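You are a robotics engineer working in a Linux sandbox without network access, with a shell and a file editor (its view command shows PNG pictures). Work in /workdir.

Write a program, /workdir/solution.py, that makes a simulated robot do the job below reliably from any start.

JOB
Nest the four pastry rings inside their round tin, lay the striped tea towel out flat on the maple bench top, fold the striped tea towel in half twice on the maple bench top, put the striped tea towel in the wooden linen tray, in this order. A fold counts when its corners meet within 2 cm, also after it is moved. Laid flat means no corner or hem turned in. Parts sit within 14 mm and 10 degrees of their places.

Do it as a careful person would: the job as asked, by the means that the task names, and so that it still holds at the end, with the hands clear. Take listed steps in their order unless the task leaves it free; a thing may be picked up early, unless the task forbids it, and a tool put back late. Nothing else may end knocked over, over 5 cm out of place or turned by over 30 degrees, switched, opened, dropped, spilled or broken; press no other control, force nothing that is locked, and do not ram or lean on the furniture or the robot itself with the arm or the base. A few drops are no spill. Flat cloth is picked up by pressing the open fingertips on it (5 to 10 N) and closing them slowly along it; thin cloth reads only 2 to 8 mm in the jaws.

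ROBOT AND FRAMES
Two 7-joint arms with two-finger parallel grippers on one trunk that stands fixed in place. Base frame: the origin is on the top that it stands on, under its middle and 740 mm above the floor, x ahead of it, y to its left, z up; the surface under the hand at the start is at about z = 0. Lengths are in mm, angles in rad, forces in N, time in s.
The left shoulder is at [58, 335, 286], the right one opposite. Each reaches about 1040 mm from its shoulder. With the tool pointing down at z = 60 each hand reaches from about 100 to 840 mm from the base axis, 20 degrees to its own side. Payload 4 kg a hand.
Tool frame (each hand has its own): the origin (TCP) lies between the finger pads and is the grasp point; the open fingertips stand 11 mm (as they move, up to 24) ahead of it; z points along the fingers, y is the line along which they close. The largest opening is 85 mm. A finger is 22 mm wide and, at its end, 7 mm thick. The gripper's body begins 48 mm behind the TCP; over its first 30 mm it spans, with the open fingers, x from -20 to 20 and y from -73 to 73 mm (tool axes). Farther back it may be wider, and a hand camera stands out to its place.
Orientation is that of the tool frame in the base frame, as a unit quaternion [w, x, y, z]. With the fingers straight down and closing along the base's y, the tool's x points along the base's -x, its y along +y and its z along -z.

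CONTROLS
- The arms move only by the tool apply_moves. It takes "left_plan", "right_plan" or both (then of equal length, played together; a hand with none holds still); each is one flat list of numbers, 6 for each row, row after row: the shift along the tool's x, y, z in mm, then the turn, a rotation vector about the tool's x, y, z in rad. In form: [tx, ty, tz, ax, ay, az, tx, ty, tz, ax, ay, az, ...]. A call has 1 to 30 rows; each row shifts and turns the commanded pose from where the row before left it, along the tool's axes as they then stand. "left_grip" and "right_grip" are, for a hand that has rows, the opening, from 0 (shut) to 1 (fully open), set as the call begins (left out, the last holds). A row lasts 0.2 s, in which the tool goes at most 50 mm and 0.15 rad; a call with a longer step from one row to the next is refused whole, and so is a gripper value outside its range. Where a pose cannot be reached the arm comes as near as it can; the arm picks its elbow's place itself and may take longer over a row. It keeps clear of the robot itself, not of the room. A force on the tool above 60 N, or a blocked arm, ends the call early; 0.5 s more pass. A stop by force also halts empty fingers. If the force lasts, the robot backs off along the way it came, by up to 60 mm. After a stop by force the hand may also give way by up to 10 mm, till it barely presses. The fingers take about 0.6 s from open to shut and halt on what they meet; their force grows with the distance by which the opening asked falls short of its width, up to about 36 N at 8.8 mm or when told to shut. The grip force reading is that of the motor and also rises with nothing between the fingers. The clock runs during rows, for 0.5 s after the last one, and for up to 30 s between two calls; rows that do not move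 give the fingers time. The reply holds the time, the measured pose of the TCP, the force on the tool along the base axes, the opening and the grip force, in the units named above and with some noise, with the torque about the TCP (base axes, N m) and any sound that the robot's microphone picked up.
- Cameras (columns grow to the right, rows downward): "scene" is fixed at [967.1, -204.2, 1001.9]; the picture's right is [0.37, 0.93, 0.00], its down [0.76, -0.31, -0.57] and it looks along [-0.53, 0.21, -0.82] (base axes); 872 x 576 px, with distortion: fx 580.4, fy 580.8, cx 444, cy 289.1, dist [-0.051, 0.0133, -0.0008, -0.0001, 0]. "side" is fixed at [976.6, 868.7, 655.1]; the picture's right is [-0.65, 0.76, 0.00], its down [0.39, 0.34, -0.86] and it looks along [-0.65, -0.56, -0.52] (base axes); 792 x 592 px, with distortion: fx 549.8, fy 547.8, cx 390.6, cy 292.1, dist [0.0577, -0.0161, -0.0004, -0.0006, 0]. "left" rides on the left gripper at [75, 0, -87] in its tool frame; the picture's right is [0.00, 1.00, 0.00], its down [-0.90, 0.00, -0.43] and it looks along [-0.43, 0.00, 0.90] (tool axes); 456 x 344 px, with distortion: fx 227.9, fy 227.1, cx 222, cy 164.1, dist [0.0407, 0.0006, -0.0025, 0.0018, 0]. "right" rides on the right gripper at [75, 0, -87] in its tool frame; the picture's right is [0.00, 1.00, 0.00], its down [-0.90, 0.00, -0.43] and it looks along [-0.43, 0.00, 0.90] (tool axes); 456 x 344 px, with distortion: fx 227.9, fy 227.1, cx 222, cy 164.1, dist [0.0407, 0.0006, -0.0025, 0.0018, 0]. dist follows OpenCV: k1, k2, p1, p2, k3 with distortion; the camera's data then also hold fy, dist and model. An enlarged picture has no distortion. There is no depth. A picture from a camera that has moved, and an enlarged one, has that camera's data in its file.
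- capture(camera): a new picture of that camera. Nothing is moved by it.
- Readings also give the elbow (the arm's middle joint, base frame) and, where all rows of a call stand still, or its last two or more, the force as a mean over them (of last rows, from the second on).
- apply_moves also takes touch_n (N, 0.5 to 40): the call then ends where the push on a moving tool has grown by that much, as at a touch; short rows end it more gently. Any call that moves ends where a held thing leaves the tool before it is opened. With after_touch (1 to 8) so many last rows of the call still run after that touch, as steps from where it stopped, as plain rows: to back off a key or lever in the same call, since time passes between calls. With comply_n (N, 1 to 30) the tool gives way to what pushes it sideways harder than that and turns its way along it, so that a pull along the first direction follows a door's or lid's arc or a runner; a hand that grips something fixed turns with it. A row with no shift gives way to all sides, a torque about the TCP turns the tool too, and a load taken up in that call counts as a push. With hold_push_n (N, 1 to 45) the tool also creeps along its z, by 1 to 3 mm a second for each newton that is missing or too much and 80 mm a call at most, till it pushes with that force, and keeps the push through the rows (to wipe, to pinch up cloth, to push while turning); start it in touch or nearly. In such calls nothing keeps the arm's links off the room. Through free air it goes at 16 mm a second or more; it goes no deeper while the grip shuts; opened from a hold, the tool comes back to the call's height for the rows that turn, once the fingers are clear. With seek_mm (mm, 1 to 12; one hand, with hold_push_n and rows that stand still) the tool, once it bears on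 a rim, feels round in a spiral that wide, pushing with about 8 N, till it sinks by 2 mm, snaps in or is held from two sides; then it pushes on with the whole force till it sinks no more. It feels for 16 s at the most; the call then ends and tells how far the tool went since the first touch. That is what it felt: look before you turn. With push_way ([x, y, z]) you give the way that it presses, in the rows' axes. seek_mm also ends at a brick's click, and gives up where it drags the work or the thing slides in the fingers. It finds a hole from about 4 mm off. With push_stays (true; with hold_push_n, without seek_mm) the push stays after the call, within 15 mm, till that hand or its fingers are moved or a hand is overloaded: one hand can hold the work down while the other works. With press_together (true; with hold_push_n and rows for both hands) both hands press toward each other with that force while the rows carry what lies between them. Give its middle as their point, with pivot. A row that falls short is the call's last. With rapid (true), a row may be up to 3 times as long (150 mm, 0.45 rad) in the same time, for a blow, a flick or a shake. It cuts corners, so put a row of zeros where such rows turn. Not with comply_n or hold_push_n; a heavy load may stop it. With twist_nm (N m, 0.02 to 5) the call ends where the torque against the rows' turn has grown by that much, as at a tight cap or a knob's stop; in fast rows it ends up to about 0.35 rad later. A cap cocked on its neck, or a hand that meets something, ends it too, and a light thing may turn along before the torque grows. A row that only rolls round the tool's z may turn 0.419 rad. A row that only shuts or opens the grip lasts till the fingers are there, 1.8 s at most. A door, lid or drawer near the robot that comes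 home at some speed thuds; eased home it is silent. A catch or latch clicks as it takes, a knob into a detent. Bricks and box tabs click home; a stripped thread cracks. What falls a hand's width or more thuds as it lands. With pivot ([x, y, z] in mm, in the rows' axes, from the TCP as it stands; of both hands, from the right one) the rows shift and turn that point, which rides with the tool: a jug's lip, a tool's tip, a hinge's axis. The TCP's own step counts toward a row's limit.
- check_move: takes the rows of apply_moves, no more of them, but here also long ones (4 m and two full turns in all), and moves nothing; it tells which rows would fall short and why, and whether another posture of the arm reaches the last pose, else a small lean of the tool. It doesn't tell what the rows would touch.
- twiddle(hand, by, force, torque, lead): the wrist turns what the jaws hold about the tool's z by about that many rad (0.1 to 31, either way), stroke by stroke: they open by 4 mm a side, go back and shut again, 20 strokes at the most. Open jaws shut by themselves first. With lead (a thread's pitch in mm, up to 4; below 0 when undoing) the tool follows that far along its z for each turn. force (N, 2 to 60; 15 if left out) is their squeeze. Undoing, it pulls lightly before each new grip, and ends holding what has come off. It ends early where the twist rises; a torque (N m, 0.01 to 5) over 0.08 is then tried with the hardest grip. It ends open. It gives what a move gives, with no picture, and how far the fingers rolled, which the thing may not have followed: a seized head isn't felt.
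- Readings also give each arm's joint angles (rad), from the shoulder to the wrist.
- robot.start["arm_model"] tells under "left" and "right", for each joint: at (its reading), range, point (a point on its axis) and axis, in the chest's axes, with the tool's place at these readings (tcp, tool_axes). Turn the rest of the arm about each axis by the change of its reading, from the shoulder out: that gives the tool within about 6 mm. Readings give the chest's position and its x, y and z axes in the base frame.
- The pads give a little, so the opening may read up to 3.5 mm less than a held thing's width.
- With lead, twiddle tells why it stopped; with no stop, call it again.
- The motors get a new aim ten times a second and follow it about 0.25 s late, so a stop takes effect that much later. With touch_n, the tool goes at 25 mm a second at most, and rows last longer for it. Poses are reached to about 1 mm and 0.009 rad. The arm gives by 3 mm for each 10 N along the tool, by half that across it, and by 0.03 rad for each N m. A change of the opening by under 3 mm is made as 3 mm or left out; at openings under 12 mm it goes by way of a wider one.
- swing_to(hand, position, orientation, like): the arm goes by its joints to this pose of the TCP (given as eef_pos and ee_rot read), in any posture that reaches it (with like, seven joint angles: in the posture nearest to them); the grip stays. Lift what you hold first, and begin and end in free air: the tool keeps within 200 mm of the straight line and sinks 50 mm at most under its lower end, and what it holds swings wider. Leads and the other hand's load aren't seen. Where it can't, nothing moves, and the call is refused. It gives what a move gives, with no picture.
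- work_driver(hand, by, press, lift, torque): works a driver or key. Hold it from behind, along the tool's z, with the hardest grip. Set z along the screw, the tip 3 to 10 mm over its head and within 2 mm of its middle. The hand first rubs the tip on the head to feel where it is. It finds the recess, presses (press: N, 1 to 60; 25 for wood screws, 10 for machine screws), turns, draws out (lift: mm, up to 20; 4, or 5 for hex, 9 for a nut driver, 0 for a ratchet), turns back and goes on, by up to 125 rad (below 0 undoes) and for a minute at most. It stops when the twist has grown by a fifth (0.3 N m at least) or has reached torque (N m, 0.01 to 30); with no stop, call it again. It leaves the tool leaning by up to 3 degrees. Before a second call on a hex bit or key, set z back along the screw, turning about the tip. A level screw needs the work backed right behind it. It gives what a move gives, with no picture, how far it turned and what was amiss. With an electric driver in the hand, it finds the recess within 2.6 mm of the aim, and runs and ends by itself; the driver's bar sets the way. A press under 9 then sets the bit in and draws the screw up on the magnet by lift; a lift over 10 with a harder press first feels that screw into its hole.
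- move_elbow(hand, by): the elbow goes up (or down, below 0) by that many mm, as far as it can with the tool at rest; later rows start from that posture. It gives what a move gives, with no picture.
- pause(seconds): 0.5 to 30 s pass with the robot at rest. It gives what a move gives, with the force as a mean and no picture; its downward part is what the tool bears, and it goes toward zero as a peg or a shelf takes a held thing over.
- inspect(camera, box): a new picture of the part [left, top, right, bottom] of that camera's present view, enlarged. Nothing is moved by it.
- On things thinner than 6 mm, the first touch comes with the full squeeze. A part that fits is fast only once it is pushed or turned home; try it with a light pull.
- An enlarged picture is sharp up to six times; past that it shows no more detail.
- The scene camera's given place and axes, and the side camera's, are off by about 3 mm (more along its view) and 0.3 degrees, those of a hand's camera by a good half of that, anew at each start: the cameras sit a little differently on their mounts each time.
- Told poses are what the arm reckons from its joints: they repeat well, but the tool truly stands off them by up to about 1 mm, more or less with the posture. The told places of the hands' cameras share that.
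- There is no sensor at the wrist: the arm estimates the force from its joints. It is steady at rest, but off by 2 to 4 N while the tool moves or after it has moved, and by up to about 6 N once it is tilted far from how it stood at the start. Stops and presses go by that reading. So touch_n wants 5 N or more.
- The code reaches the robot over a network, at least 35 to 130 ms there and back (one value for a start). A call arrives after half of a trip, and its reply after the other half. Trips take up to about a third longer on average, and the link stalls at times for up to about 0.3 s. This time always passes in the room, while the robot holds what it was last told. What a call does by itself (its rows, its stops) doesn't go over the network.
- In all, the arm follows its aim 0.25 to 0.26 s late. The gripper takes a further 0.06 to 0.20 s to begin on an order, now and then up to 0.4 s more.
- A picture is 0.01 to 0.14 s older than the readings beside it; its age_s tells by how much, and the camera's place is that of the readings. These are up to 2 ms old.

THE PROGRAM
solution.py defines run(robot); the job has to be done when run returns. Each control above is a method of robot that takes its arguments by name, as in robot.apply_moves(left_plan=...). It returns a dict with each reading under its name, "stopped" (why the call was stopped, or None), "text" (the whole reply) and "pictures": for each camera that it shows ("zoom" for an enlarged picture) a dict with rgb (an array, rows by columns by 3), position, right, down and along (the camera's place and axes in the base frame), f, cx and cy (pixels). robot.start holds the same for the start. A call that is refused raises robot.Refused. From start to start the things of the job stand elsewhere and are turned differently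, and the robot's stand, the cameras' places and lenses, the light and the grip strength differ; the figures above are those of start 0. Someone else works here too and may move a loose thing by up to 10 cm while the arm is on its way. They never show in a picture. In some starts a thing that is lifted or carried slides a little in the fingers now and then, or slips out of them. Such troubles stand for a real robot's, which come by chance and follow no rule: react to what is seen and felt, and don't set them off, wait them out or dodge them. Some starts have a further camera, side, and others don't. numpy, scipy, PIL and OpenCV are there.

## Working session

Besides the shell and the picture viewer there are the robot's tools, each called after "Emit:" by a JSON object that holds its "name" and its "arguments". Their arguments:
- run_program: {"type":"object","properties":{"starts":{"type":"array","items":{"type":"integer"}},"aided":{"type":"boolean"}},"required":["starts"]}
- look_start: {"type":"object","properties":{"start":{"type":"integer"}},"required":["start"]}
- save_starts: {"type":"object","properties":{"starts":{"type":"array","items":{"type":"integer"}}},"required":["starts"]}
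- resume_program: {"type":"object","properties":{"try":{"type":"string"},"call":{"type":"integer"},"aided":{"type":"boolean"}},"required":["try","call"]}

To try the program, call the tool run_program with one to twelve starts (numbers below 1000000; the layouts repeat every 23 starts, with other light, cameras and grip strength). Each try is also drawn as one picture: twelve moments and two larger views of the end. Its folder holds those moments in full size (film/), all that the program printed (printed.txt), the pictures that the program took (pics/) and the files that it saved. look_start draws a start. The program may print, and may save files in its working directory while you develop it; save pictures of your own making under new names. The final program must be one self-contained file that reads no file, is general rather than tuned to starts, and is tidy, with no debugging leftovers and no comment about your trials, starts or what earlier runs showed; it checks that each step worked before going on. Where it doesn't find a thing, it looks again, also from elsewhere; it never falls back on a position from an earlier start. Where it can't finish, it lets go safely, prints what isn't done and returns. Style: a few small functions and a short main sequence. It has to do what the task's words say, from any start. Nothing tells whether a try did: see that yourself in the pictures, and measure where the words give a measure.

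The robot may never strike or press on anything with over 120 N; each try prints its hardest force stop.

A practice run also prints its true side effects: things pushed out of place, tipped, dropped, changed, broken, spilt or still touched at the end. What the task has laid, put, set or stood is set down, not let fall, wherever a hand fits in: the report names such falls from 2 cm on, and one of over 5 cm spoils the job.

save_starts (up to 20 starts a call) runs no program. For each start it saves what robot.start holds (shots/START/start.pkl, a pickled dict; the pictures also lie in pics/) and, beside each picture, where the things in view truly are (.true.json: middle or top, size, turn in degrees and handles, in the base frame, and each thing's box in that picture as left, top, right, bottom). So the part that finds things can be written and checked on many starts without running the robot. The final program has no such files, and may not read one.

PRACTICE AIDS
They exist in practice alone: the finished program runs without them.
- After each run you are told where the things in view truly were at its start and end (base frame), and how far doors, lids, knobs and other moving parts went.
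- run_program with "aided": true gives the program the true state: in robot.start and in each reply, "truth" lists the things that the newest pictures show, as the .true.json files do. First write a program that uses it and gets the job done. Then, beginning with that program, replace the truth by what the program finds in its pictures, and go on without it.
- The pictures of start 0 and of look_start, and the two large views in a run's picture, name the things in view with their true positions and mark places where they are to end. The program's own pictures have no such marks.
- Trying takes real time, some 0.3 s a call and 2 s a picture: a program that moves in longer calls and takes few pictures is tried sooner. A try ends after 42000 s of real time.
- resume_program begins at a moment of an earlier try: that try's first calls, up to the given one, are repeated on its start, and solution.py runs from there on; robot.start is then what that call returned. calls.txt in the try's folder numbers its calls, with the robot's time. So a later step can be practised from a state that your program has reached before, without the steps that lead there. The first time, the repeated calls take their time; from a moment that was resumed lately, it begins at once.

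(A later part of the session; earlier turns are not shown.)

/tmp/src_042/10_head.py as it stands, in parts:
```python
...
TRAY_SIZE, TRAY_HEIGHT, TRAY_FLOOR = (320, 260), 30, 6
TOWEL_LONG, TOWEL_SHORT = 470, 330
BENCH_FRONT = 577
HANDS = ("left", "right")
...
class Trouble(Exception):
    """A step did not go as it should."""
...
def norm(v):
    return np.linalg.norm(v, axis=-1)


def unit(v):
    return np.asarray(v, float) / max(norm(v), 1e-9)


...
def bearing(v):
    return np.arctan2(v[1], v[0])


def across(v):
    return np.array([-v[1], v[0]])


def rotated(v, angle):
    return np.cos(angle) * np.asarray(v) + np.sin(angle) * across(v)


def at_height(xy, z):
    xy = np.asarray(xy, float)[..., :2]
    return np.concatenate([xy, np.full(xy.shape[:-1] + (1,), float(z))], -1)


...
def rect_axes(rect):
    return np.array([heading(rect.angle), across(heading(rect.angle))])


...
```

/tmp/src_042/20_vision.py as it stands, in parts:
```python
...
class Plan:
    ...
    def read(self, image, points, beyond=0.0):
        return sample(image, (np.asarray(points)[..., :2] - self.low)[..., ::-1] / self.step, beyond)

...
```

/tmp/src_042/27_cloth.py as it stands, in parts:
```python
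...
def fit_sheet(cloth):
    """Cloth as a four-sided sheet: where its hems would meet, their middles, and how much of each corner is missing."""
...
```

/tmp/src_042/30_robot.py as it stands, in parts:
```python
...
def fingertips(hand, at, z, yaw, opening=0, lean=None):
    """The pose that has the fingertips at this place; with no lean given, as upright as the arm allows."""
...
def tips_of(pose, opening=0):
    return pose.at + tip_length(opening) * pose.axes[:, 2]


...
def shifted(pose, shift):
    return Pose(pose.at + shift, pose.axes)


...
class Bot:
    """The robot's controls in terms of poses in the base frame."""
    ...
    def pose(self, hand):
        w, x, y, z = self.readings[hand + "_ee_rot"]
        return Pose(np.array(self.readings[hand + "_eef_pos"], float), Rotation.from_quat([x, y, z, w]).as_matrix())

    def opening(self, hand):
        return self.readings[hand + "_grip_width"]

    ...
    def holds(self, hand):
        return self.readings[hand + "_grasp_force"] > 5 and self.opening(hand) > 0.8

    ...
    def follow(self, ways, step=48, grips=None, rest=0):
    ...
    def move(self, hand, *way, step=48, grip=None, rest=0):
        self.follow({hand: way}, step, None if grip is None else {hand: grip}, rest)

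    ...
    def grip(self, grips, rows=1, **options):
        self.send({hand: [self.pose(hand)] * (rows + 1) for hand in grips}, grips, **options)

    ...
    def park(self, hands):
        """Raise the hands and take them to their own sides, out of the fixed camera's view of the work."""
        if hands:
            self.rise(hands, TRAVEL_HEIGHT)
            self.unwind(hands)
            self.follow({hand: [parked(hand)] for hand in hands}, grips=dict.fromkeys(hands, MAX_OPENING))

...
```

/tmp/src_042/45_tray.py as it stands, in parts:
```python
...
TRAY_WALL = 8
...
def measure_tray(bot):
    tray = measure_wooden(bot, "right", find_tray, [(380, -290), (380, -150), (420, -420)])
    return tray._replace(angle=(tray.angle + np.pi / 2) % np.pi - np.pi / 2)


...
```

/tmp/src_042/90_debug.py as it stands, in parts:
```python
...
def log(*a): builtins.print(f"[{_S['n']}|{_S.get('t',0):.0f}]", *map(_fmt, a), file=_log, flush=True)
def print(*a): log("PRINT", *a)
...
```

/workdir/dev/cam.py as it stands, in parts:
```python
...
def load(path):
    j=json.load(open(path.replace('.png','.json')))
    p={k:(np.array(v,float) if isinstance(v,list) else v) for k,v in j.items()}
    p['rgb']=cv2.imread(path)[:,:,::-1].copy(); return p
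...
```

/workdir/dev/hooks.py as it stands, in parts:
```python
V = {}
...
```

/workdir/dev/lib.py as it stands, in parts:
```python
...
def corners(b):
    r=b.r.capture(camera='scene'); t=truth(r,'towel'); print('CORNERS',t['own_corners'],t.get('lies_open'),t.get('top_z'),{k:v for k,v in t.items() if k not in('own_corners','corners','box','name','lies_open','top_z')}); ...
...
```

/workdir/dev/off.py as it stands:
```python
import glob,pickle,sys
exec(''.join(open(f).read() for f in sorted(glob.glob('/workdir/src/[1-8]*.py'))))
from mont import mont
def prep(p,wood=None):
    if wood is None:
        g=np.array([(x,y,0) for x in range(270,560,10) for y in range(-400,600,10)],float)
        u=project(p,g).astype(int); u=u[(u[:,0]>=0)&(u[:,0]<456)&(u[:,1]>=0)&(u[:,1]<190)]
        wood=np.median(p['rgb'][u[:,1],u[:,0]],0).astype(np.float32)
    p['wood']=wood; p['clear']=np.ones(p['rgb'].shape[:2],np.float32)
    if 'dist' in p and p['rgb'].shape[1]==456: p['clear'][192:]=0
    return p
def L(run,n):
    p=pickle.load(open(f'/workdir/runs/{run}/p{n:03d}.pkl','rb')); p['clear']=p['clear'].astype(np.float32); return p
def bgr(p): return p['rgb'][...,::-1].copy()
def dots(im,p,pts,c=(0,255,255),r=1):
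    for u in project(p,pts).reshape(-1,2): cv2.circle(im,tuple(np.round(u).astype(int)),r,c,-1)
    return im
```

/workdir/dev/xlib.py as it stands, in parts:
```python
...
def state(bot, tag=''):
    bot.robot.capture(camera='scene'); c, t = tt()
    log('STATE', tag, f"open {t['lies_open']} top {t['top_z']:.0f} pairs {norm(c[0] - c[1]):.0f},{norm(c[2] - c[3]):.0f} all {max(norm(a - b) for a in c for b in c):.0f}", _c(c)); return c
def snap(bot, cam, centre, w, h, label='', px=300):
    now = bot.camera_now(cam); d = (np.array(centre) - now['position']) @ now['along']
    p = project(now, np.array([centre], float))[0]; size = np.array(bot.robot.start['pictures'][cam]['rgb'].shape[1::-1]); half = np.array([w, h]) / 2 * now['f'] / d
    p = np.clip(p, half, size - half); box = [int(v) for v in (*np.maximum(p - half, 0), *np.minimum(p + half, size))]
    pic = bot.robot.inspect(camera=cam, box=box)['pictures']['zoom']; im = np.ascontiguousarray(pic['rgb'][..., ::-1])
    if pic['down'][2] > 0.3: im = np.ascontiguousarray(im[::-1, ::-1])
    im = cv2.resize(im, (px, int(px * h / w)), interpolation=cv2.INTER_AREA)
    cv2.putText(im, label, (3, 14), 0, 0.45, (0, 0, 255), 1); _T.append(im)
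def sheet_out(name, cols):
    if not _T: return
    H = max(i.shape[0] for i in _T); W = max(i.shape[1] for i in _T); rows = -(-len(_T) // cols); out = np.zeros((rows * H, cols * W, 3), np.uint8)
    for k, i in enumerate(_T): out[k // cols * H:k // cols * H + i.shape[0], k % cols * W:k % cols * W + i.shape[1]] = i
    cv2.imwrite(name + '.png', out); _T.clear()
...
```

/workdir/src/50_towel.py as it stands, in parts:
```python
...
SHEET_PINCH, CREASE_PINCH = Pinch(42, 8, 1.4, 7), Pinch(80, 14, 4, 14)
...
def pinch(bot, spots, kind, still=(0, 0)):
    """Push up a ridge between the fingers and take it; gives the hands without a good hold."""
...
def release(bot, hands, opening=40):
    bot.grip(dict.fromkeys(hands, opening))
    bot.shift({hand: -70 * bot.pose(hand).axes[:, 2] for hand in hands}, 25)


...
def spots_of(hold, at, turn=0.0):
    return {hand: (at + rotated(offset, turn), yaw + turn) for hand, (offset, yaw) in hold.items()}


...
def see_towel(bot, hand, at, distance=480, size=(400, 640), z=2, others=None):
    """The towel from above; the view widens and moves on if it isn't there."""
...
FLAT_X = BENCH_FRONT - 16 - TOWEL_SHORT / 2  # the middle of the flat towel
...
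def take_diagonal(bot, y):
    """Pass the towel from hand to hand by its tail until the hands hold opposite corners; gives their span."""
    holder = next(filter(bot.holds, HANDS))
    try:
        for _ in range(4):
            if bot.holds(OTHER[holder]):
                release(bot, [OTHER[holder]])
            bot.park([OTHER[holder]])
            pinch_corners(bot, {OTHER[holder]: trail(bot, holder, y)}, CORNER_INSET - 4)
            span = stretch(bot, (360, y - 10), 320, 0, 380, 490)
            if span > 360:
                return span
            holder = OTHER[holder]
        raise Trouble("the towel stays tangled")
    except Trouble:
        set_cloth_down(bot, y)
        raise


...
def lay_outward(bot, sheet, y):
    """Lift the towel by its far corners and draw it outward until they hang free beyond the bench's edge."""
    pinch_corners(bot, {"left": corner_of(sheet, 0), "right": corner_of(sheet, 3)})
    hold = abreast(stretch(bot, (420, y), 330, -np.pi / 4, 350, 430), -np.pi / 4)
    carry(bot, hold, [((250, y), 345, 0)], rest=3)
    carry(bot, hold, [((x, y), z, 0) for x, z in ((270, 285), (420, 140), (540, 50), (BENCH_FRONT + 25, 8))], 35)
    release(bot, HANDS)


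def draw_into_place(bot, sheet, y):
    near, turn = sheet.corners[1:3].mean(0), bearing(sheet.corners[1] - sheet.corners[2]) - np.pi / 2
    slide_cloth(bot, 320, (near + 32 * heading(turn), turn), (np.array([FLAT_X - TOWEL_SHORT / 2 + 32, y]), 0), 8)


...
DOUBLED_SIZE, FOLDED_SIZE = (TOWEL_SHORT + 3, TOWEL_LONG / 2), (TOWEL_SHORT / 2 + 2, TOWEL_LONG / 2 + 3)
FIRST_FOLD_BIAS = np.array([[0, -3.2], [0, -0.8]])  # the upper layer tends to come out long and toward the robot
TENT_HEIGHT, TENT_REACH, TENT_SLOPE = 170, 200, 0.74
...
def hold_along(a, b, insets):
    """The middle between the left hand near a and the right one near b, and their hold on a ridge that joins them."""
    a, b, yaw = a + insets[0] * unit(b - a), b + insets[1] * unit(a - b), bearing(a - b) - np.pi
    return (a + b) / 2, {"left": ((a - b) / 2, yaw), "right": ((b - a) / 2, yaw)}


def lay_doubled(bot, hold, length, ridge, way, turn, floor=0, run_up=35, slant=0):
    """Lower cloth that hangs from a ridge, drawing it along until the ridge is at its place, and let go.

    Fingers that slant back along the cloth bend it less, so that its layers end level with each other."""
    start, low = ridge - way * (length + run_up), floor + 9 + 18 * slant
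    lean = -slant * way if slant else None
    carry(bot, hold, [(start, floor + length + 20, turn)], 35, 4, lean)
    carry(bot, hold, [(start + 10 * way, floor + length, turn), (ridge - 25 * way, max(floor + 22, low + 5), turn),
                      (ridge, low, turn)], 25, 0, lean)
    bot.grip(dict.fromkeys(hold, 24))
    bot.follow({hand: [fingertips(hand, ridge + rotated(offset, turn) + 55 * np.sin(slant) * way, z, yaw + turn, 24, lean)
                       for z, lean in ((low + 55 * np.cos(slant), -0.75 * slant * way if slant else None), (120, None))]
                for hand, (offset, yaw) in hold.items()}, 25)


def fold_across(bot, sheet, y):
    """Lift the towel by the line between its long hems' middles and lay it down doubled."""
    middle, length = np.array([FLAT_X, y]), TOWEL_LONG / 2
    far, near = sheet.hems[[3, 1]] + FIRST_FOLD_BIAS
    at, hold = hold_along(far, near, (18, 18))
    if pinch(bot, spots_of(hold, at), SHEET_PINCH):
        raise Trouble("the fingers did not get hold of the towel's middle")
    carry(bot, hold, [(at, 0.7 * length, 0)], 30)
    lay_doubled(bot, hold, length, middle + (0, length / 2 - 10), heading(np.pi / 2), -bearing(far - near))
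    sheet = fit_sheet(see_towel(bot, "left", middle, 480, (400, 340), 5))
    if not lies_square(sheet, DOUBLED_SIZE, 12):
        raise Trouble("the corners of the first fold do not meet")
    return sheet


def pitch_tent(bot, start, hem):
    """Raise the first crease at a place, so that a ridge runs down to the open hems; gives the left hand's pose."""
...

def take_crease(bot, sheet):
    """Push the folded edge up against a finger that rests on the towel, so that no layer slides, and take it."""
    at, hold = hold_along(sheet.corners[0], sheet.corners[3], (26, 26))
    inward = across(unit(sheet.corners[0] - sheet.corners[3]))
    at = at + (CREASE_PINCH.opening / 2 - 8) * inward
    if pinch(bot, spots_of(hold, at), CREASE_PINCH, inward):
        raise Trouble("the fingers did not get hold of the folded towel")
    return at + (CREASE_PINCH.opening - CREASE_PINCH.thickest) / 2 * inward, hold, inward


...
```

```bash
cd /workdir; cat > dev/sum9.py <<'EOF'
import sys,glob,re,ast,numpy as np
for run in sys.argv[1:]:
  for d in sorted(glob.glob(f'/workdir/runs/{run}_start*'),key=lambda s:int(s.split('start')[1])):
    stage=None;last=None;pos=None
    for l in open(d+'/log.txt'):
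        m=re.search(r'STEP (\w+)',l)
        if m:
            stage=m.group(1)
            if stage=='fold_across': flat=last; pos=None
        if stage=='fold_across' and ' mv ' in l and pos is None:
            pos=[np.array(ast.literal_eval(x),float) for x in re.findall(r' [lr](\[\S+\])',l)]
        if ' SEEN ' in l and ' T [[' in l:
            c=np.array(ast.literal_eval(re.search(r' T (\S+)',l).group(1)),float); s=np.array(ast.literal_eval(re.search(r' S (\S+)',l).group(1)),float); last=(c,s)
            if stage=='fold_across':
                f=flat[0]; k=[np.argmin(np.linalg.norm(f[:,:2]-p,axis=1)) for p in flat[1]]
                far=c[k[3]]-c[k[0]]; near=c[k[2]]-c[k[1]]; f=f[k]
                mf=(f[0]+f[3])/2; mn=(f[1]+f[2])/2; line=lambda x: mn[1]+(mf[1]-mn[1])*(x-mn[0])/(mf[0]-mn[0])
                print(d.split('/')[-1][:3],d.split('start')[-1].rjust(3),''.join(map(str,k)),f'off far {pos[0][1]-line(pos[0][0]):5.1f} near {pos[1][1]-line(pos[1][0]):5.1f} | u far {-far[1]:3.0f} near {-near[1]:3.0f} x {(far[0]+near[0])/2:5.1f} | len far {np.linalg.norm(f[0]-f[3]):.0f} near {np.linalg.norm(f[1]-f[2]):.0f} z {f[:,2].astype(int).tolist()} turn {np.arctan2(mf[1]-mn[1],mf[0]-mn[0]):.3f}'); stage=None
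EOF
python3 dev/sum9.py 025 029 043
```

```text
025   2 0321 off far   4.2 near   5.8 | u far   8 near   9 x  -2.0 | len far 471 near 471 z [3, 14, 1, 2] turn 0.040
025   3 0321 off far  -0.9 near   1.0 | u far   7 near   7 x  -2.5 | len far 476 near 472 z [3, 11, 1, 3] turn 0.003
025   6 0321 off far  -2.8 near   0.8 | u far   2 near   5 x  -2.0 | len far 464 near 470 z [1, 11, 2, 1] turn 0.012
025  11 0321 off far  -0.7 near   2.0 | u far   5 near   7 x  -4.5 | len far 464 near 469 z [3, 6, 3, 2] turn 0.026
025  12 0321 off far   0.5 near   0.8 | u far   4 near   1 x  -2.5 | len far 476 near 467 z [2, 12, 15, 2] turn -0.026
025  20 0321 off far  -2.7 near   1.7 | u far   4 near   4 x  -1.0 | len far 467 near 473 z [1, 2, 3, 1] turn -0.012
025  21 0321 off far  -0.5 near   3.6 | u far   4 near   6 x  -2.0 | len far 475 near 471 z [1, 13, 4, 4] turn -0.003
029   0 3012 off far   6.0 near   3.0 | u far   9 near   2 x   0.5 | len far 462 near 470 z [2, 1, 13, 1] turn 0.000
029   1 3012 off far  -2.0 near  -4.3 | u far  10 near  14 x  16.0 | len far 469 near 454 z [1, 1, 1, 9] turn -0.044
029   3 3012 off far   1.4 near   1.6 | u far   4 near   6 x  -1.0 | len far 469 near 473 z [1, 1, 5, 1] turn -0.006
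029   4 0321 off far  -3.7 near  -0.4 | u far   3 near  10 x  -5.5 | len far 468 near 472 z [5, 10, 4, 2] turn 0.018
029   5 0321 off far   0.6 near  -2.7 | u far   7 near   2 x   2.5 | len far 465 near 457 z [11, 5, 14, 1] turn 0.009
029   7 0321 off far  -1.2 near   3.1 | u far   3 near   8 x  -3.0 | len far 463 near 469 z [3, 3, 1, 5] turn 0.021
029   9 0321 off far  -2.7 near   3.5 | u far   3 near   9 x  -2.0 | len far 468 near 466 z [6, 10, 1, 1] turn 0.021
029  16 0321 off far  -1.8 near  -1.8 | u far   6 near   4 x  -3.5 | len far 466 near 467 z [1, 2, 2, 3] turn 0.014
029  18 0321 off far  -1.5 near   2.5 | u far   3 near   6 x  -4.5 | len far 463 near 467 z [1, 4, 8, 4] turn 0.000
029  19 0321 off far  -1.2 near  -1.8 | u far   3 near   3 x  -1.5 | len far 468 near 466 z [12, 2, 1, 1] turn -0.012
029  21 0321 off far   0.8 near   2.6 | u far   4 near   8 x  -5.0 | len far 465 near 476 z [5, 8, 4, 5] turn 0.019
029  21 0321 off far  -0.1 near   3.2 | u far   4 near   8 x  -3.5 | len far 460 near 472 z [4, 1, 3, 5] turn -0.009
029  22 0321 off far  -2.3 near   2.6 | u far   2 near   8 x  -6.5 | len far 467 near 472 z [9, 5, 1, 5] turn 0.017
029  22 3012 off far  -1.7 near   2.7 | u far   6 near   7 x   8.0 | len far 467 near 471 z [1, 6, 3, 1] turn -0.012
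029  22 1230 off far  -0.8 near   1.3 | u far   6 near   7 x   0.0 | len far 460 near 471 z [10, 4, 1, 5] turn 0.011
043 100 0321 off far  -2.3 near   1.6 | u far   5 near  10 x  -2.0 | len far 467 near 470 z [10, 6, 6, 5] turn 0.016
043 101 0321 off far  -7.0 near   0.0 | u far  -1 near   6 x  -0.5 | len far 454 near 472 z [4, 5, 1, 4] turn 0.000
043 102 1230 off far  -0.8 near   1.4 | u far   4 near   8 x   2.0 | len far 471 near 466 z [11, 1, 1, 11] turn -0.020
043 103 0321 off far  -3.2 near  -6.2 | u far   2 near  40 x  20.0 | len far 466 near 439 z [10, 10, 1, 3] turn -0.017
043 104 0321 off far  -0.8 near   3.8 | u far   4 near   9 x   0.5 | len far 470 near 472 z [6, 8, 5, 2] turn 0.012
043 106 0321 off far  -7.5 near  -5.2 | u far   2 near  13 x   2.0 | len far 470 near 473 z [6, 10, 3, 1] turn 0.041
043 107 0321 off far  -4.6 near   5.1 | u far   4 near  14 x   2.0 | len far 462 near 467 z [1, 12, 5, 5] turn 0.023
043 108 0321 off far  -3.6 near   4.1 | u far   5 near   9 x   2.5 | len far 463 near 470 z [2, 8, 1, 1] turn -0.008
043 110 2103 off far  -8.2 near   2.5 | u far  -2 near  10 x  -4.5 | len far 461 near 464 z [4, 5, 3, 13] turn 0.029
043 111 0321 off far  -3.3 near   2.7 | u far   1 near  11 x   0.5 | len far 465 near 472 z [13, 7, 1, 1] turn 0.014
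```

```bash
cd /workdir; python3 dev/tm.py a 4 400 043_start103:225,244 $(for s in 106 107; do echo 043_start$s:$(grep -B1 -m1 "STEP fold_across" runs/043_start$s/log.txt >/dev/null; awk '/STEP fold_across/{print p; exit} {if ($0 ~ /SEEN/) p=$0}' runs/043_start$s/log.txt | sed -E 's/^\[([0-9]+).*/\1/'); done) 043_start105:$(grep SEEN runs/043_start105/log.txt | grep -E "open (0.9|1.0)" | sed -E 's/^\[([0-9]+).*/\1/' | head -8 | paste -sd,); grep -E "SEEN|STEP" runs/043_start105/log.txt | cut -c1-200 | grep -vE "stretch|slide_cloth" | sed -n 4,36p
```

```text
[125|153] SEEN open 0.2 top 61 area 0.22 miss [5,18,20,28] len [244,161,266,92] pairs 150,213 all 308 T [[366,205,1],[277,84,1],[393,112,22],[502,294,1]] S [[490,305],[260,223],[291,67],[504,214]]
[136|169] STEP trailL
[140|179] SEEN open 0.23 top 310 area 0.12 miss [5,0,3,2] len [200,126,162,55] pairs 295,368 all 387 T [[427,388,30],[464,97,2],[423,116,3],[402,368,271]] S [[479,147],[325,258],[306,133],[463,95]]
[152|199] STEP take_long_hem
[155|204] SEEN open 0.49 top 71 area 0.36 miss [5,12,0,1] len [345,175,142,406] pairs 294,409 all 459 T [[407,169,1],[529,-96,41],[289,35,1],[531,363,32]] S [[558,258],[287,44],[428,-59],[533,-147]]
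[161|210] SEEN open 0.52 top 72 area 0.38 miss [1,0,2,1] len [73,320,268,365] pairs 292,408 all 452 T [[403,174,1],[531,-88,1],[291,34,1],[530,363,33]] S [[531,285],[461,305],[293,33],[533,-81]]
[171|223] STEP lay_inward
[187|251] SEEN open 0.97 top 18 area 0.93 miss [2,10,5,3] len [305,466,306,477] pairs 471,454 all 574 T [[604,382,-1],[596,-89,-5],[265,-81,2],[276,373,2]] S [[576,385],[272,381],[271,-84],[576,-92]]
[187|251] STEP draw_into_place
[196|265] SEEN open 0.98 top 21 area 1.01 miss [2,17,4,5] len [333,459,333,475] pairs 471,444 all 571 T [[559,390,1],[542,-81,4],[210,-62,3],[235,381,2]] S [[560,392],[227,396],[212,-63],[544,-83]]
[196|265] STEP lay_outward
[226|316] SEEN open 0.72 top 20 area 0.69 miss [0,18,2,0] len [216,468,234,469] pairs 449,415 all 505 T [[591,369,-76],[584,-79,-54],[374,-81,1],[393,334,1]] S [[576,382],[361,388],[342,-80],[577,-86]
[226|316] STEP draw_into_place
[235|333] SEEN open 0.9 top 12 area 0.92 miss [4,20,2,4] len [309,469,303,467] pairs 460,420 all 541 T [[534,373,5],[532,-87,5],[263,-95,1],[267,325,1]] S [[537,379],[228,375],[231,-94],[534,-88]]
[235|333] STEP smooth_corner1
[247|353] SEEN open 0.9 top 12 area 0.92 miss [4,21,2,4] len [309,469,301,469] pairs 460,419 all 541 T [[534,373,5],[532,-87,5],[263,-95,1],[267,324,1]] S [[537,379],[227,374],[231,-95],[532,-90]]
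[247|353] STEP lay_outward
[266|390] SEEN open 0.74 top 15 area 0.71 miss [1,20,2,9] len [235,472,228,475] pairs 454,419 all 512 T [[580,365,-65],[595,-88,-42],[381,-102,1],[376,317,1]] S [[576,373],[342,369],[349,-102],[577,-1
[266|390] STEP draw_into_place
[275|407] SEEN open 0.91 top 12 area 0.93 miss [3,21,2,5] len [310,470,301,469] pairs 460,420 all 543 T [[538,374,3],[532,-86,4],[264,-95,1],[265,325,1]] S [[538,379],[228,376],[231,-94],[532,-90]]
[275|407] STEP smooth_corner1
[286|423] SEEN open 0.9 top 14 area 0.93 miss [1,20,3,5] len [309,474,300,472] pairs 467,425 all 542 T [[525,385,3],[529,-82,4],[265,-91,1],[257,334,1]] S [[525,388],[217,382],[232,-91],[531,-84]]
[297|442] STEP trailL
[301|453] SEEN open 0.31 top 296 area 0.24 miss [2,2,6,2] len [209,300,133,167] pairs 338,414 all 478 T [[388,373,291],[398,196,3],[344,-5,1],[371,408,16]] S [[452,218],[251,275],[329,-14],[445,52]]
[313|472] STEP take_long_hem
[316|478] SEEN open 0.51 top 65 area 0.32 miss [28,3,28,1] len [239,241,384,435] pairs 423,367 all 483 T [[513,383,50],[346,-3,3],[539,-99,33],[344,210,1]] S [[527,282],[352,120],[498,-73],[523,-153]]
[322|486] SEEN open 0.54 top 66 area 0.46 miss [2,26,2,1] len [289,265,188,406] pairs 441,365 all 489 T [[543,390,25],[346,-4,1],[539,-99,33],[345,209,1]] S [[533,387],[289,233],[353,-18],[533,-19]]
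[332|503] STEP lay_inward
[348|530] SEEN open 0.86 top 22 area 0.89 miss [2,13,7,7] len [291,474,297,469] pairs 457,421 all 557 T [[568,381,5],[570,-76,12],[292,-103,1],[312,318,1]] S [[571,383],[280,369],[277,-105],[574,-86]]
[348|530] STEP lay_outward
[367|570] SEEN open 0.79 top 17 area 0.77 miss [0,23,1,2] len [266,448,235,470] pairs 451,421 all 530 T [[588,369,-61],[593,-82,-57],[354,-103,1],[364,318,1]] S [[577,373],[313,347],[342,-100],[577,-9
[367|570] STEP draw_into_place
[376|586] SEEN open 0.96 top 17 area 0.98 miss [4,32,2,8] len [342,459,314,469] pairs 452,424 all 555 T [[574,358,7],[539,-93,12],[243,-88,1],[292,333,1]] S [[578,364],[237,374],[229,-85],[542,-104]]
```

View /workdir/v/a.png

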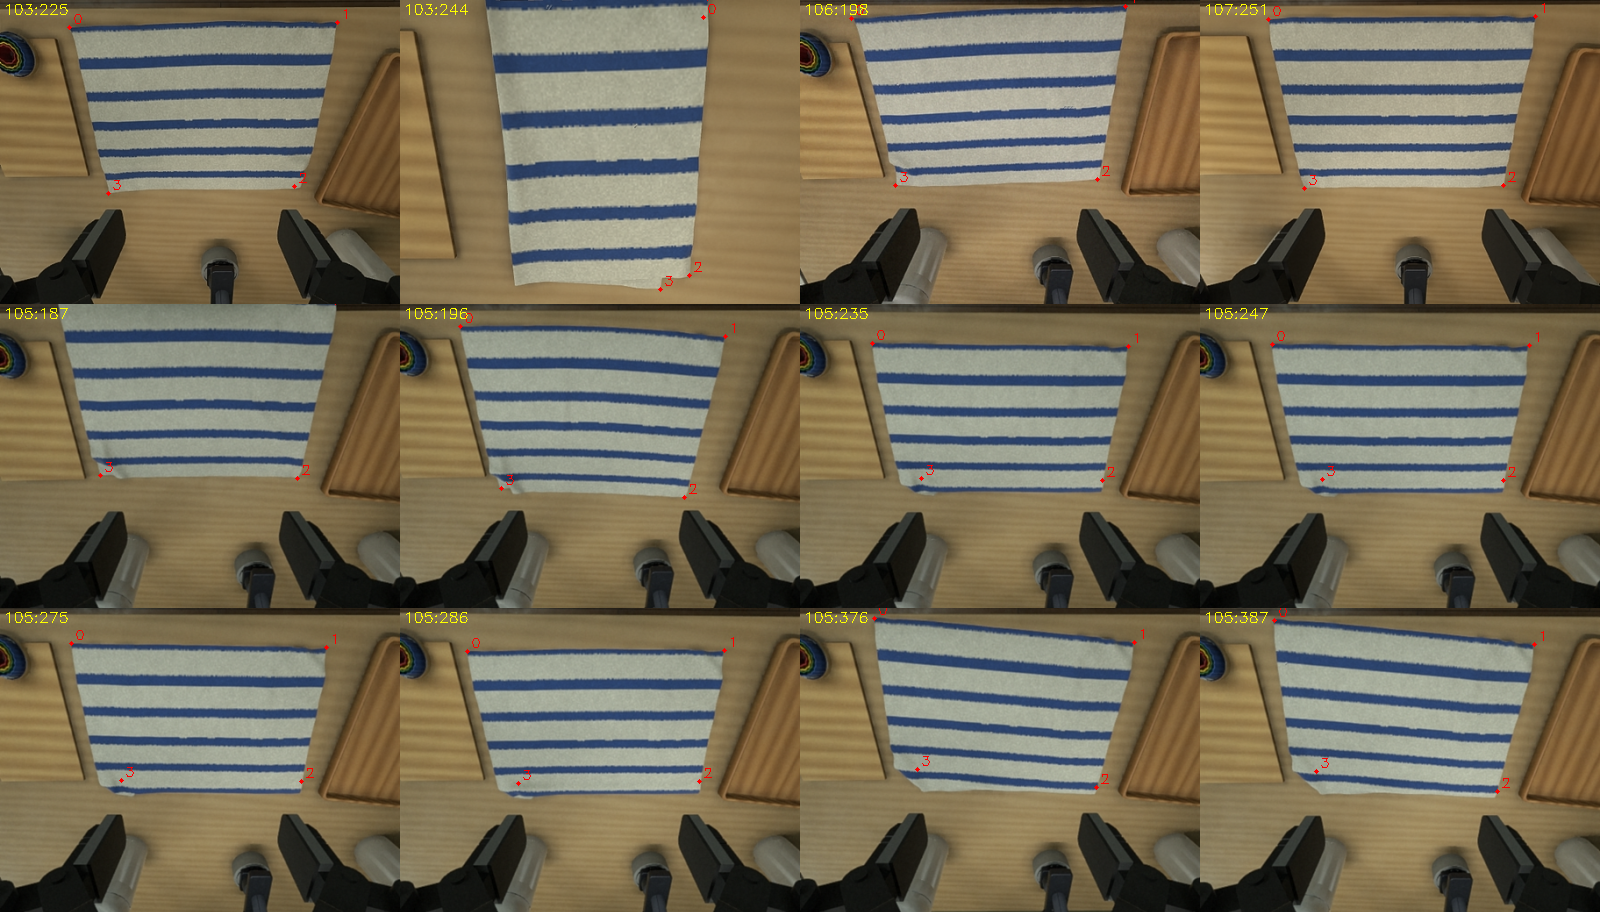

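```bash
cd /workdir; cat dev/wood.py; cat dev/w.py | cut -c1-300; n=$(grep -n -m1 "did not get to its goal" runs/043_start109/log.txt | cut -d: -f1); sed -n "$((n-26)),$((n+22))p" runs/043_start109/log.txt | cut -c1-215
```

```text
"""wood.py run -> dev/w.py with the wood colours and mount errors of that try"""
import sys,pickle,glob,re
run=sys.argv[1]; w={}
for f in sorted(glob.glob(f'/workdir/runs/{run}/p*.pkl')):
    p=pickle.load(open(f,'rb')); w.setdefault(p['camera'],[round(float(v),1) for v in p['wood']])
    if len(w)==3: break
m=[eval(re.findall(r'\[[^\[]*\]$',l.strip())[0]) for l in open(f'/workdir/runs/{run}/log.txt') if '< mount_error' in l]
open('/workdir/dev/w.py','w').write(f"def resumed(robot):\n    bot = Bot(robot); bot.wood = {{k: np.float32(v) for k, v in {w}.items()}}; bot.mounts = dict(zip(HANDS, np.array({m}))); return bot\n")
def resumed(robot):
    bot = Bot(robot); bot.wood = {k: np.float32(v) for k, v in {'left': [172.0, 157.0, 120.0], 'right': [204.0, 183.0, 141.0], 'scene': [158.0, 135.0, 97.0]}.items()}; bot.mounts = dict(zip(HANDS, np.array([[-1.1, -1.7, 0.5], [-0.5, -1.1, -2.0]]))); return bot
[188|256]    mv l[323,207,34] F[-1,-2,2] w2.4/18.2 j[0.6,0.5,0.3] r[324,-154,36] F[-1,4,4] w1.9/15.4 j[1.0,0.6,0.6] 16
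[189|257]    mv l[324,207,30] F[-1,-2,2] w2.4/18.4 j[0.6,0.6,0.3] r[324,-154,35] F[0,4,6] w1.9/15.4 j[1.0,0.6,0.6] 4
[190|258]    mv l[321,210,29] F[0,0,1] w12.5/0.0 j[0.6,0.6,0.3] r[321,-157,32] F[1,1,0] w12.0/0.2 j[1.0,0.6,0.5] 1
[191|260]    mv l[318,213,27] F[0,1,1] w20.9/0.1 j[0.6,0.6,0.2] r[318,-160,29] F[3,2,0] w19.9/0.0 j[1.0,0.6,0.5] 1
[192|261]    mv l[315,216,25] F[0,1,2] w28.8/0.4 j[0.6,0.6,0.2] r[315,-163,26] F[2,1,0] w29.3/0.1 j[0.9,0.6,0.5] 1
[193|262]    mv l[312,218,24] F[-2,0,4] w37.9/0.1 j[0.6,0.6,0.2] r[313,-165,25] F[2,2,4] w37.7/1.6 j[0.9,0.6,0.5] 1
[194|264]    mv l[309,221,23] F[-1,-1,3] w46.1/0.7 j[0.5,0.6,0.2] r[311,-168,24] F[2,3,6] w46.1/0.7 j[0.9,0.6,0.5] 1
[195|265]    mv l[306,224,21] F[-1,-1,3] w54.5/0.8 j[0.5,0.6,0.2] r[307,-171,22] F[2,4,2] w54.0/1.1 j[0.9,0.6,0.4] 1
[196|266]    mv l[303,227,20] F[-1,0,3] w62.4/0.8 j[0.5,0.6,0.2] r[304,-174,21] F[-2,2,2] w62.4/1.1 j[0.9,0.6,0.4] 1
[197|268]    mv l[303,227,90] F[0,0,0] w62.4/0.0 j[0.8,0.3,0.5] r[304,-174,89] F[0,1,-1] w61.9/0.1 j[1.1,0.4,0.8] 2
[198|269]    mv l[302,228,120] F[0,0,2] w62.4/0.0 j[0.9,0.2,0.6] r[304,-175,120] F[-1,2,-2] w61.9/0.0 j[1.2,0.3,0.8] 1
[199|271]    mv l[411,24,384] F[0,1,2] w85.2/0.0 j[1.0,0.4,0.4] r[400,-440,330] F[-1,2,-2] w61.9/0.0 j[0.6,0.2,1.1] 9
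[200|271] SEEN open 0.92 top 42 area 0.92 miss [0,12,3,1] len [306,415,311,481] pairs 464,422 all 558 T [[593,254,20],[579,-209,1],[263,-196,7],[298,225,1]] S [[576,269],[275,226],[266,-189],[576,-212]]
[200|271] STEP draw_into_place
[200|271] STEP slide_cloth
[201|274]    mv l[305,179,36] F[-1,1,1] w40.3/0.1 j[0.7,0.5,0.2] r[299,-141,38] F[0,1,-1] w40.3/0.0 j[1.0,0.6,0.5] 11
[202|276]    mv l[305,178,24] F[-2,-1,10] w40.8/1.4 j[0.7,0.6,0.2] r[298,-141,24] F[-1,0,8] w40.8/1.1 j[0.9,0.6,0.4] 7
[203|278]    mv l[266,189,24] F[2,-3,7] w40.8/0.8 j[0.6,0.5,0.1] r[266,-137,24] F[6,0,8] w40.8/2.0 j[1.0,0.6,0.3] 6
[204|279]    mv l[264,191,30] F[0,-1,0] w40.3/0.0 j[0.6,0.5,0.1] r[263,-139,29] F[2,0,-3] w40.3/0.1 j[1.0,0.6,0.4] 1
[205|280]    mv l[264,190,30] F[1,-1,0] w50.4/0.1 j[0.6,0.5,0.1] r[263,-139,29] F[2,0,-3] w50.4/0.1 j[1.0,0.6,0.4] 1
[206|281]    mv l[268,191,100] F[0,0,-1] w50.4/0.0 j[0.8,0.3,0.3] r[264,-138,99] F[0,1,-3] w50.4/0.1 j[1.3,0.4,0.7] 3
[207|282]    mv l[268,191,120] F[0,0,1] w50.4/0.1 j[0.9,0.2,0.4] r[264,-138,120] F[0,0,-4] w50.4/0.0 j[1.3,0.3,0.7] 1
[208|284]    mv l[411,25,384] F[0,0,1] w85.2/0.1 j[0.9,0.4,0.4] r[400,-440,330] F[0,1,0] w50.4/0.1 j[0.7,0.2,1.2] 10
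[209|284] SEEN open 0.98 top 45 area 1.01 miss [3,12,1,2] len [336,435,335,478] pairs 453,439 all 560 T [[559,256,45],[563,-195,1],[229,-195,5],[263,243,3]] S [[566,282],[233,241],[229,-194],[564,-195]]
[209|284] STEP lay_outward
[210|288]    mv l[541,251,49] F[-7,1,30] w58.1/18.2 j[0.3,0.7,0.2] r[536,-167,33] F[-1,2,-1] w56.4/0.1 j[0.7,0.8,0.6] 11
[210|288] PRINT Beginning again with the towel: the left hand did not get to its goal
[210|288] STEP spread_towel
[211|289]    mv r[536,-167,119] F[-1,0,0] w56.4/0.0 j[0.7,0.7,0.7] 2
[212|292]    mv r[401,-439,330] F[-1,2,0] w85.2/0.1 j[0.7,0.2,1.2] 8
[212|292] STEP trailL
[213|293]    mv l[498,176,146] F[0,0,1] w55.7/0.0 j[0.6,0.5,0.3] 18 stopped in row 4 (left hand): the held thing left the tool; the commanded pose is now the measured one
[213|293] STEP set_cloth_down
[214|297]    mv l[301,640,329] F[0,0,0] w85.2/0.1 j[-0.2,0.3,0.9] r[398,-440,329] F[0,1,-2] w85.2/0.1 j[0.7,0.2,1.2] 12
[214|297] PRINT Beginning again with the towel: stopped in row 4 (left hand): the held thing left the tool; the commanded pose is now the measured one
[214|297] STEP spread_towel
[215|301]    mv l[413,28,384] F[0,0,1] w85.2/0.0 j[0.8,0.4,0.2] r[401,-439,330] F[-1,0,-2] w85.2/0.2 j[0.7,0.2,1.2] 15
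[216|301] SEEN open 0.92 top 35 area 0.97 miss [7,10,0,2] len [339,434,335,406] pairs 343,439 all 531 T [[467,134,2],[563,-195,1],[229,-195,5],[263,243,3]] S [[560,210],[233,239],[228,-194],[563,-196]]
[216|301] STEP smooth_corner1
[217|305]    mv l[267,214,37] F[0,0,0] w36.7/0.1 j[0.3,0.5,-0.1] 10
[218|307]    mv l[266,213,26] F[0,-1,2] w36.5/0.0 j[0.2,0.6,-0.1] 7
[219|308]    mv l[263,214,25] F[0,0,2] w41.5/0.0 j[0.2,0.6,-0.1] 1
[220|309]    mv l[262,215,24] F[-1,-1,2] w46.8/0.0 j[0.2,0.6,-0.1] 1
[221|311]    mv l[259,217,23] F[-1,0,1] w51.6/0.1 j[0.2,0.6,-0.1] 1
[222|312]    mv l[258,218,21] F[-1,1,1] w56.9/0.0 j[0.2,0.6,-0.2] 1
[223|313]    mv l[256,220,20] F[0,-1,2] w61.9/0.8 j[0.2,0.6,-0.2] 1
[224|314]    mv l[254,221,80] F[0,0,0] w61.7/0.1 j[0.3,0.3,0.0] 2
[225|314]    mv l[255,220,120] F[0,0,0] w61.7/0.1 j[0.4,0.2,0.1] 1
[226|317]    mv l[410,24,385] F[-1,-1,1] w85.2/0.1 j[0.7,0.4,-0.1] r[400,-440,330] F[0,0,-3] w85.2/0.0 j[0.7,0.2,1.2] 9
```

```bash
cd /workdir; cat > dev/wood2.py <<'EOF'
"""wood2.py run... -> dev/w.py with wood colours and mount errors of those tries, keyed by the scene camera"""
import sys,pickle,glob,re
T={}
for pat in sys.argv[1:]:
  for d in glob.glob(f'/workdir/runs/{pat}*'):
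    w={}
    for f in sorted(glob.glob(d+'/p*.pkl')):
        p=pickle.load(open(f,'rb')); w.setdefault(p['camera'],[round(float(v),1) for v in p['wood']])
        if p['camera']=='scene': key=int(abs(sum(p['position']))*10)
        if len(w)==3: break
    m=[eval(re.findall(r'\[[^\[]*\]$',l.strip())[0]) for l in open(d+'/log.txt') if '< mount_error' in l]
    T[key]=(int(d.split('start')[1]),w,m)
open('/workdir/dev/w.py','w').write(f"""TRIES = {T}
def resumed(robot):
    n, w, m = TRIES[min(TRIES, key=lambda k: abs(k - abs(sum(robot.start['pictures']['scene']['position'])) * 10))]
    bot = Bot(robot); bot.wood = {{k: np.float32(v) for k, v in w.items()}}; bot.mounts = dict(zip(HANDS, np.array(m))); bot.n = n; V['aided'] = 1; return bot
""")
print(sorted(T))
EOF
python3 dev/wood2.py 043_
for s in 100 104 111 106 107 110 105; do echo $s $(grep -E "STEP (lay_in_tray|fold_along|lay_outward)" runs/043_start$s/log.txt | tr '\n' ' '); done; sed -n 268,275p runs/043_start100/calls.txt | cut -c1-100; grep -E "^\[(26[6-9]|27[0-2])\|" runs/043_start100/log.txt | cut -c1-120
```

```text
[16876, 17029, 17462, 18617, 20691, 21817, 24318, 24421, 24622, 25312, 27623, 29953]
100 [223|301] STEP fold_along [237|325] STEP fold_along [257|363] STEP lay_in_tray
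104 [215|296] STEP fold_along [229|321] STEP fold_along [249|356] STEP lay_in_tray
111 [231|306] STEP fold_along [245|330] STEP fold_along [265|368] STEP lay_in_tray
106 [217|312] STEP fold_along [235|345] STEP fold_along
107 [223|303] STEP lay_outward [270|380] STEP fold_along [284|404] STEP fold_along [429|667] STEP lay_outward
110 [215|303] STEP lay_outward [327|498] STEP lay_outward [385|603] STEP fold_along [403|636] STEP fold_along [534|887] STEP lay_outward
105 [196|265] STEP lay_outward [247|353] STEP lay_outward [348|530] STEP lay_outward [387|602] STEP lay_outward
268 381.2 s apply_moves
269 382.0 s apply_moves
270 387.6 s apply_moves
271 389.2 s apply_moves
272 389.4 s capture
273 391.8 s apply_moves
274 391.9 s capture
275 392.9 s apply_moves
[266|379]    mv l[334,186,24] F[3,0,21] w19.4/13.4 j[0.7,0.6,0.3] r[304,13,27] F[4,1,24] w17.9/13.6 j[0.7,0.7,-0.4] 1
[267|380]    mv l[331,186,25] F[2,0,12] w16.0/7.0 j[0.7,0.6,0.3] r[302,13,28] F[4,2,14] w16.3/8.2 j[0.7,0.7,-0.4] 1
[268|381]    mv l[332,186,27] F[1,-1,16] w7.6/24.3 j[0.7,0.6,0.3] r[302,13,29] F[4,3,16] w11.8/26.9 j[0.7,0.7,-0.4] 1
[269|382]    mv l[328,188,41] F[-2,0,1] w6.1/20.9 j[0.8,0.5,0.4] r[299,11,42] F[1,3,0] w11.0/26.4 j[0.7,0.7,-0.4] 1
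[269|382] PINCH l6.1/21 r11.0/26 
[270|388]    mv l[502,-114,187] F[-2,1,-2] w5.3/18.1 j[0.9,0.9,0.2] r[325,-83,188] F[1,2,0] w11.0/25.2 j[0.6,0.3,-0.2] 2
[271|389]    mv l[500,-114,162] F[-4,2,-2] w5.3/18.2 j[0.9,0.9,0.2] r[323,-83,163] F[2,2,1] w11.0/25.5 j[0.6,0.3,-0.1] 5
[272|389] STATE hang open 0.07 top 184 pairs 39,25 all 61 [[311,-71,24],[322,-108,20],[304,-54,42],[314,-70,25]]
```

```bash
cd /workdir; python3 - <<'EOF'
p='src/50_towel.py'; s=open(p).read()
a=s.index('def lay_doubled'); b=s.index('def fold_across')
s=s[:a]+'''def lay_doubled(bot, hold, length, ridge, way, turn, slant=0):
    """Lower cloth that hangs from a ridge, drawing it along until the ridge is at its place, and let go.

    Fingers that slant back along the cloth bend it less, so that its layers end level with each other."""
    start, low = ridge - way * (length + 35), 9 + 18 * slant
    lean = -slant * way if slant else None
    carry(bot, hold, [(start, length + 20, turn)], 35, 4, lean)
    carry(bot, hold, [(start + 10 * way, length, turn), (ridge - 25 * way, max(22, low + 5), turn), (ridge, low, turn)],
          25, 0, lean)
    bot.grip(dict.fromkeys(hold, 24))
    bot.follow({hand: [fingertips(hand, ridge + rotated(offset, turn) + 55 * np.sin(slant) * way, z, yaw + turn, 24, lean)
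                       for z, lean in ((low + 55 * np.cos(slant), -0.75 * slant * way if slant else None), (120, None))]
                for hand, (offset, yaw) in hold.items()}, 25)


'''+s[b:]
s=s.replace("np.array([[0, -3.2], [0, -0.8]])  # the upper layer tends to come out long and toward the robot","np.array([[0, -0.6], [0, 0.6]])  # the upper layer tends to come out toward the robot")
a=s.index('def take_crease'); b=s.index('    for _ in range(4):\n        bot.park(["left"])')
s=s[:a]+'''FOLDED_HANG = 113  # how far the folded towel hangs from its pushed-up crease


def take_crease(bot, sheet):
    """Push the folded edge up against a finger that rests on the towel, so that no layer slides, and take it."""
    at, hold = hold_along(sheet.corners[0], sheet.corners[3], (26, 26))
    inward = across(unit(sheet.corners[0] - sheet.corners[3]))
    at = at + (CREASE_PINCH.opening / 2 - 8) * inward
    if pinch(bot, spots_of(hold, at), CREASE_PINCH, inward):
        raise Trouble("the fingers did not get hold of the folded towel")
    return at + (CREASE_PINCH.opening - CREASE_PINCH.thickest) / 2 * inward, hold, inward


def move_folded(bot, sheet, tray):
    """Carry the towel in over the tray's left wall, which sweeps its hems back so that none is turned in."""
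    at, hold, inward = take_crease(bot, sheet)
    way = -rect_axes(tray)[1]
    turn, rim = bearing(way) - bearing(-inward), tray.at - way * (TRAY_SIZE[1] - TRAY_WALL) / 2
    over, start = at + 0.7 * FOLDED_HANG * inward, rim - 55 * way
    carry(bot, hold, [(at + 0.45 * FOLDED_HANG * inward, 0.6 * FOLDED_HANG, 0)]
          + [(over + (start - over) * t, FOLDED_HANG + 25, turn * t) for t in np.linspace(0, 1, 5)], 30, 2)
    carry(bot, hold, [(rim + ahead * way, z, turn) for ahead, z in ((-40, 125), (10, 120), (35, 92), (75, 50), (120, 26))]
          + [(tray.at + (FOLDED_HANG - 12 - TOWEL_SHORT / 4) * way, TRAY_FLOOR + 9, turn)], 20)
    release(bot, hold, 24)


def lay_in_tray(bot, sheet, tray):
    move_folded(bot, sheet, tray)
'''+s[b:]
s=s.replace('''    carry(bot, hold, [((250, y), 345, 0)], rest=3)
    carry(bot, hold, [((x, y), z, 0) for x, z in ((270, 285), (420, 140), (540, 50), (BENCH_FRONT + 25, 8))], 35)''','''    carry(bot, hold, [((220, y), 335, 0)], rest=3)
    carry(bot, hold, [((x, y), z, 0) for x, z in ((330, 275), (440, 160), (550, 50), (BENCH_FRONT + 25, 8))], 35)''')
open(p,'w').write(s)
p='src/30_robot.py'; s=open(p).read()
s=s.replace('> 5 and self.opening(hand) > 0.8','> 5 and 0.8 < self.opening(hand) < 20')
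open(p,'w').write(s)
EOF
grep -n "holds(" src/40_rings.py src/45_tray.py
cat > dev/u1.py <<'EOF'

def look2(bot, tag, p, w=300, h=260, cam='scene'): state(bot, tag); snap(bot, cam, np.array(p, float), w, h, tag, 380)
def mid_tips(bot): return (tips_of(bot.pose('left')) + tips_of(bot.pose('right'))) / 2
def film_carry(bot, each=False):
    global carry
    plain = carry
    def filmed(bot, hold, way, step=48, rest=0, lean=None):
        for part in ([[w] for w in way] if each and not rest else [way]):
            plain(bot, hold, part, step, rest, lean); m = mid_tips(bot); look2(bot, f'z{m[2]:.0f}', m * [1, 1, 0.5], *V.get('box', (300, 260)))
    carry = filmed
def _run(robot):
    bot = resumed(robot); n = bot.n
    try:
        if n in (100, 104, 111, 101, 108):
            tray = measure_tray(bot); sheet = fit_sheet(see_towel(bot, "left", (290, 115), 350, (280, 360), 7))
            film_carry(bot, n == 100); move_folded(bot, sheet, tray); bot.park(['left'])
            s = fit_sheet(see_towel(bot, "right", tray.at, 400, (340, 340), TRAY_FLOOR + 7)); state(bot, f'END {s.hems.mean(0) - tray.at}')
            snap(bot, 'right', at_height(tray.at, 10), 340, 295, 'end', 380)
        elif n in (106, 107, 110):
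            sheet = fit_sheet(see_towel(bot, "left", (FLAT_X, 105), 480, (400, 340), 5)); crease, hem = sheet.hems[[0, 2]]
            at, hold = hold_along(crease, hem, (10, 38)); snap(bot, 'left', at_height(crease, 5), 200, 173, 'crease', 380)
            top = pitch_tent(bot, at + hold["left"][0], hem); look2(bot, f'tent {bot.opening("left")}', at_height(at, 70))
            goal = shifted(top, -2 * norm(hold["left"][0]) * top.axes[:, 0])
            bot.move("right", shifted(goal, -145 * goal.axes[:, 2]), shifted(goal, -55 * goal.axes[:, 2]), grip=56)
            snap(bot, 'right', goal.at, 200, 173, 'above', 380)
            bot.move("right", goal, step=25); snap(bot, 'right', goal.at, 140, 121, 'at', 380); look2(bot, 'at', at_height(at, 70))
            bot.grip({"right": 0}); look2(bot, f'shut {bot.opening("right")}', at_height(at, 70))
            carry(bot, hold, [(at, 185, 0)], 20, 3); look2(bot, 'hang', at_height(at, 100))
        elif n == 105:
            y = 153; sheet = fit_sheet(see_towel(bot, "left", (FLAT_X, y))); V['box'] = (560, 485)
            film_carry(bot, True); lay_outward(bot, sheet, y); sheet = fit_sheet(see_towel(bot, "left", (FLAT_X, y)))
            draw_into_place(bot, sheet, y); see_towel(bot, "left", (FLAT_X, y)); snap(bot, 'left', at_height((FLAT_X, y), 0), 560, 485, 'end', 380)
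    finally: sheet_out('exp', 4)
EOF
./mk.sh dev/xlib.py dev/hooks.py dev/w.py dev/u1.py; grep -A12 -m1 "STEP lay_outward" runs/043_start105/log.txt | tail -2 | cut -c1-150;  grep -A30 -m1 "STEP lay_outward" runs/043_start105/log.txt | grep -E "^\[(21|22)" | cut -c1-120 | head -8
```

```text
src/40_rings.py:241:        for spot in free_spots(scene, colour, ring.at)[:bot.holds("left")]:
src/40_rings.py:269:    if bot.holds("left"):
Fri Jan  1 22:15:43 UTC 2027
[206|279] PINCH l0.0/25 r2.5/30 
[207|281]    mv l[522,354,32] F[-1,-1,2] w61.9/0.1 j[-0.1,0.7,0.0] 4
[210|285]    mv l[524,355,24] F[0,0,10] w43.5/2.2 j[-0.1,0.8,0.0] 1
[211|286]    mv l[524,355,24] F[-1,-1,10] w34.4/2.3 j[-0.1,0.8,0.0] 1
[212|287]    mv l[525,354,25] F[0,0,12] w26.0/2.9 j[-0.1,0.8,0.0] 1
[213|288]    mv l[525,354,26] F[0,0,11] w16.7/2.2 j[-0.0,0.7,0.0] 1
[214|290]    mv l[524,354,25] F[0,-2,13] w8.7/0.0 j[-0.1,0.8,0.0] 1
[215|291]    mv l[522,354,26] F[2,-2,4] w8.7/0.5 j[-0.1,0.7,0.0] 1
[216|296]    mv l[522,354,26] F[2,-3,4] w2.5/14.9 j[-0.1,0.7,-0.0] 1
[217|297]    mv l[522,354,45] F[1,-2,2] w2.5/14.9 j[-0.1,0.7,-0.0] 1
```

```bash
cd /workdir; sed -i 's/> 5 and 0.8 < self.opening(hand) < 20/> 5 and self.opening(hand) > 0.8/' src/30_robot.py; sed -i 's/y = 153/y = 147/' dev/u1.py; ./mk.sh dev/xlib.py dev/hooks.py dev/w.py dev/u1.py
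```

```text
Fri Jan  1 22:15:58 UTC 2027
```

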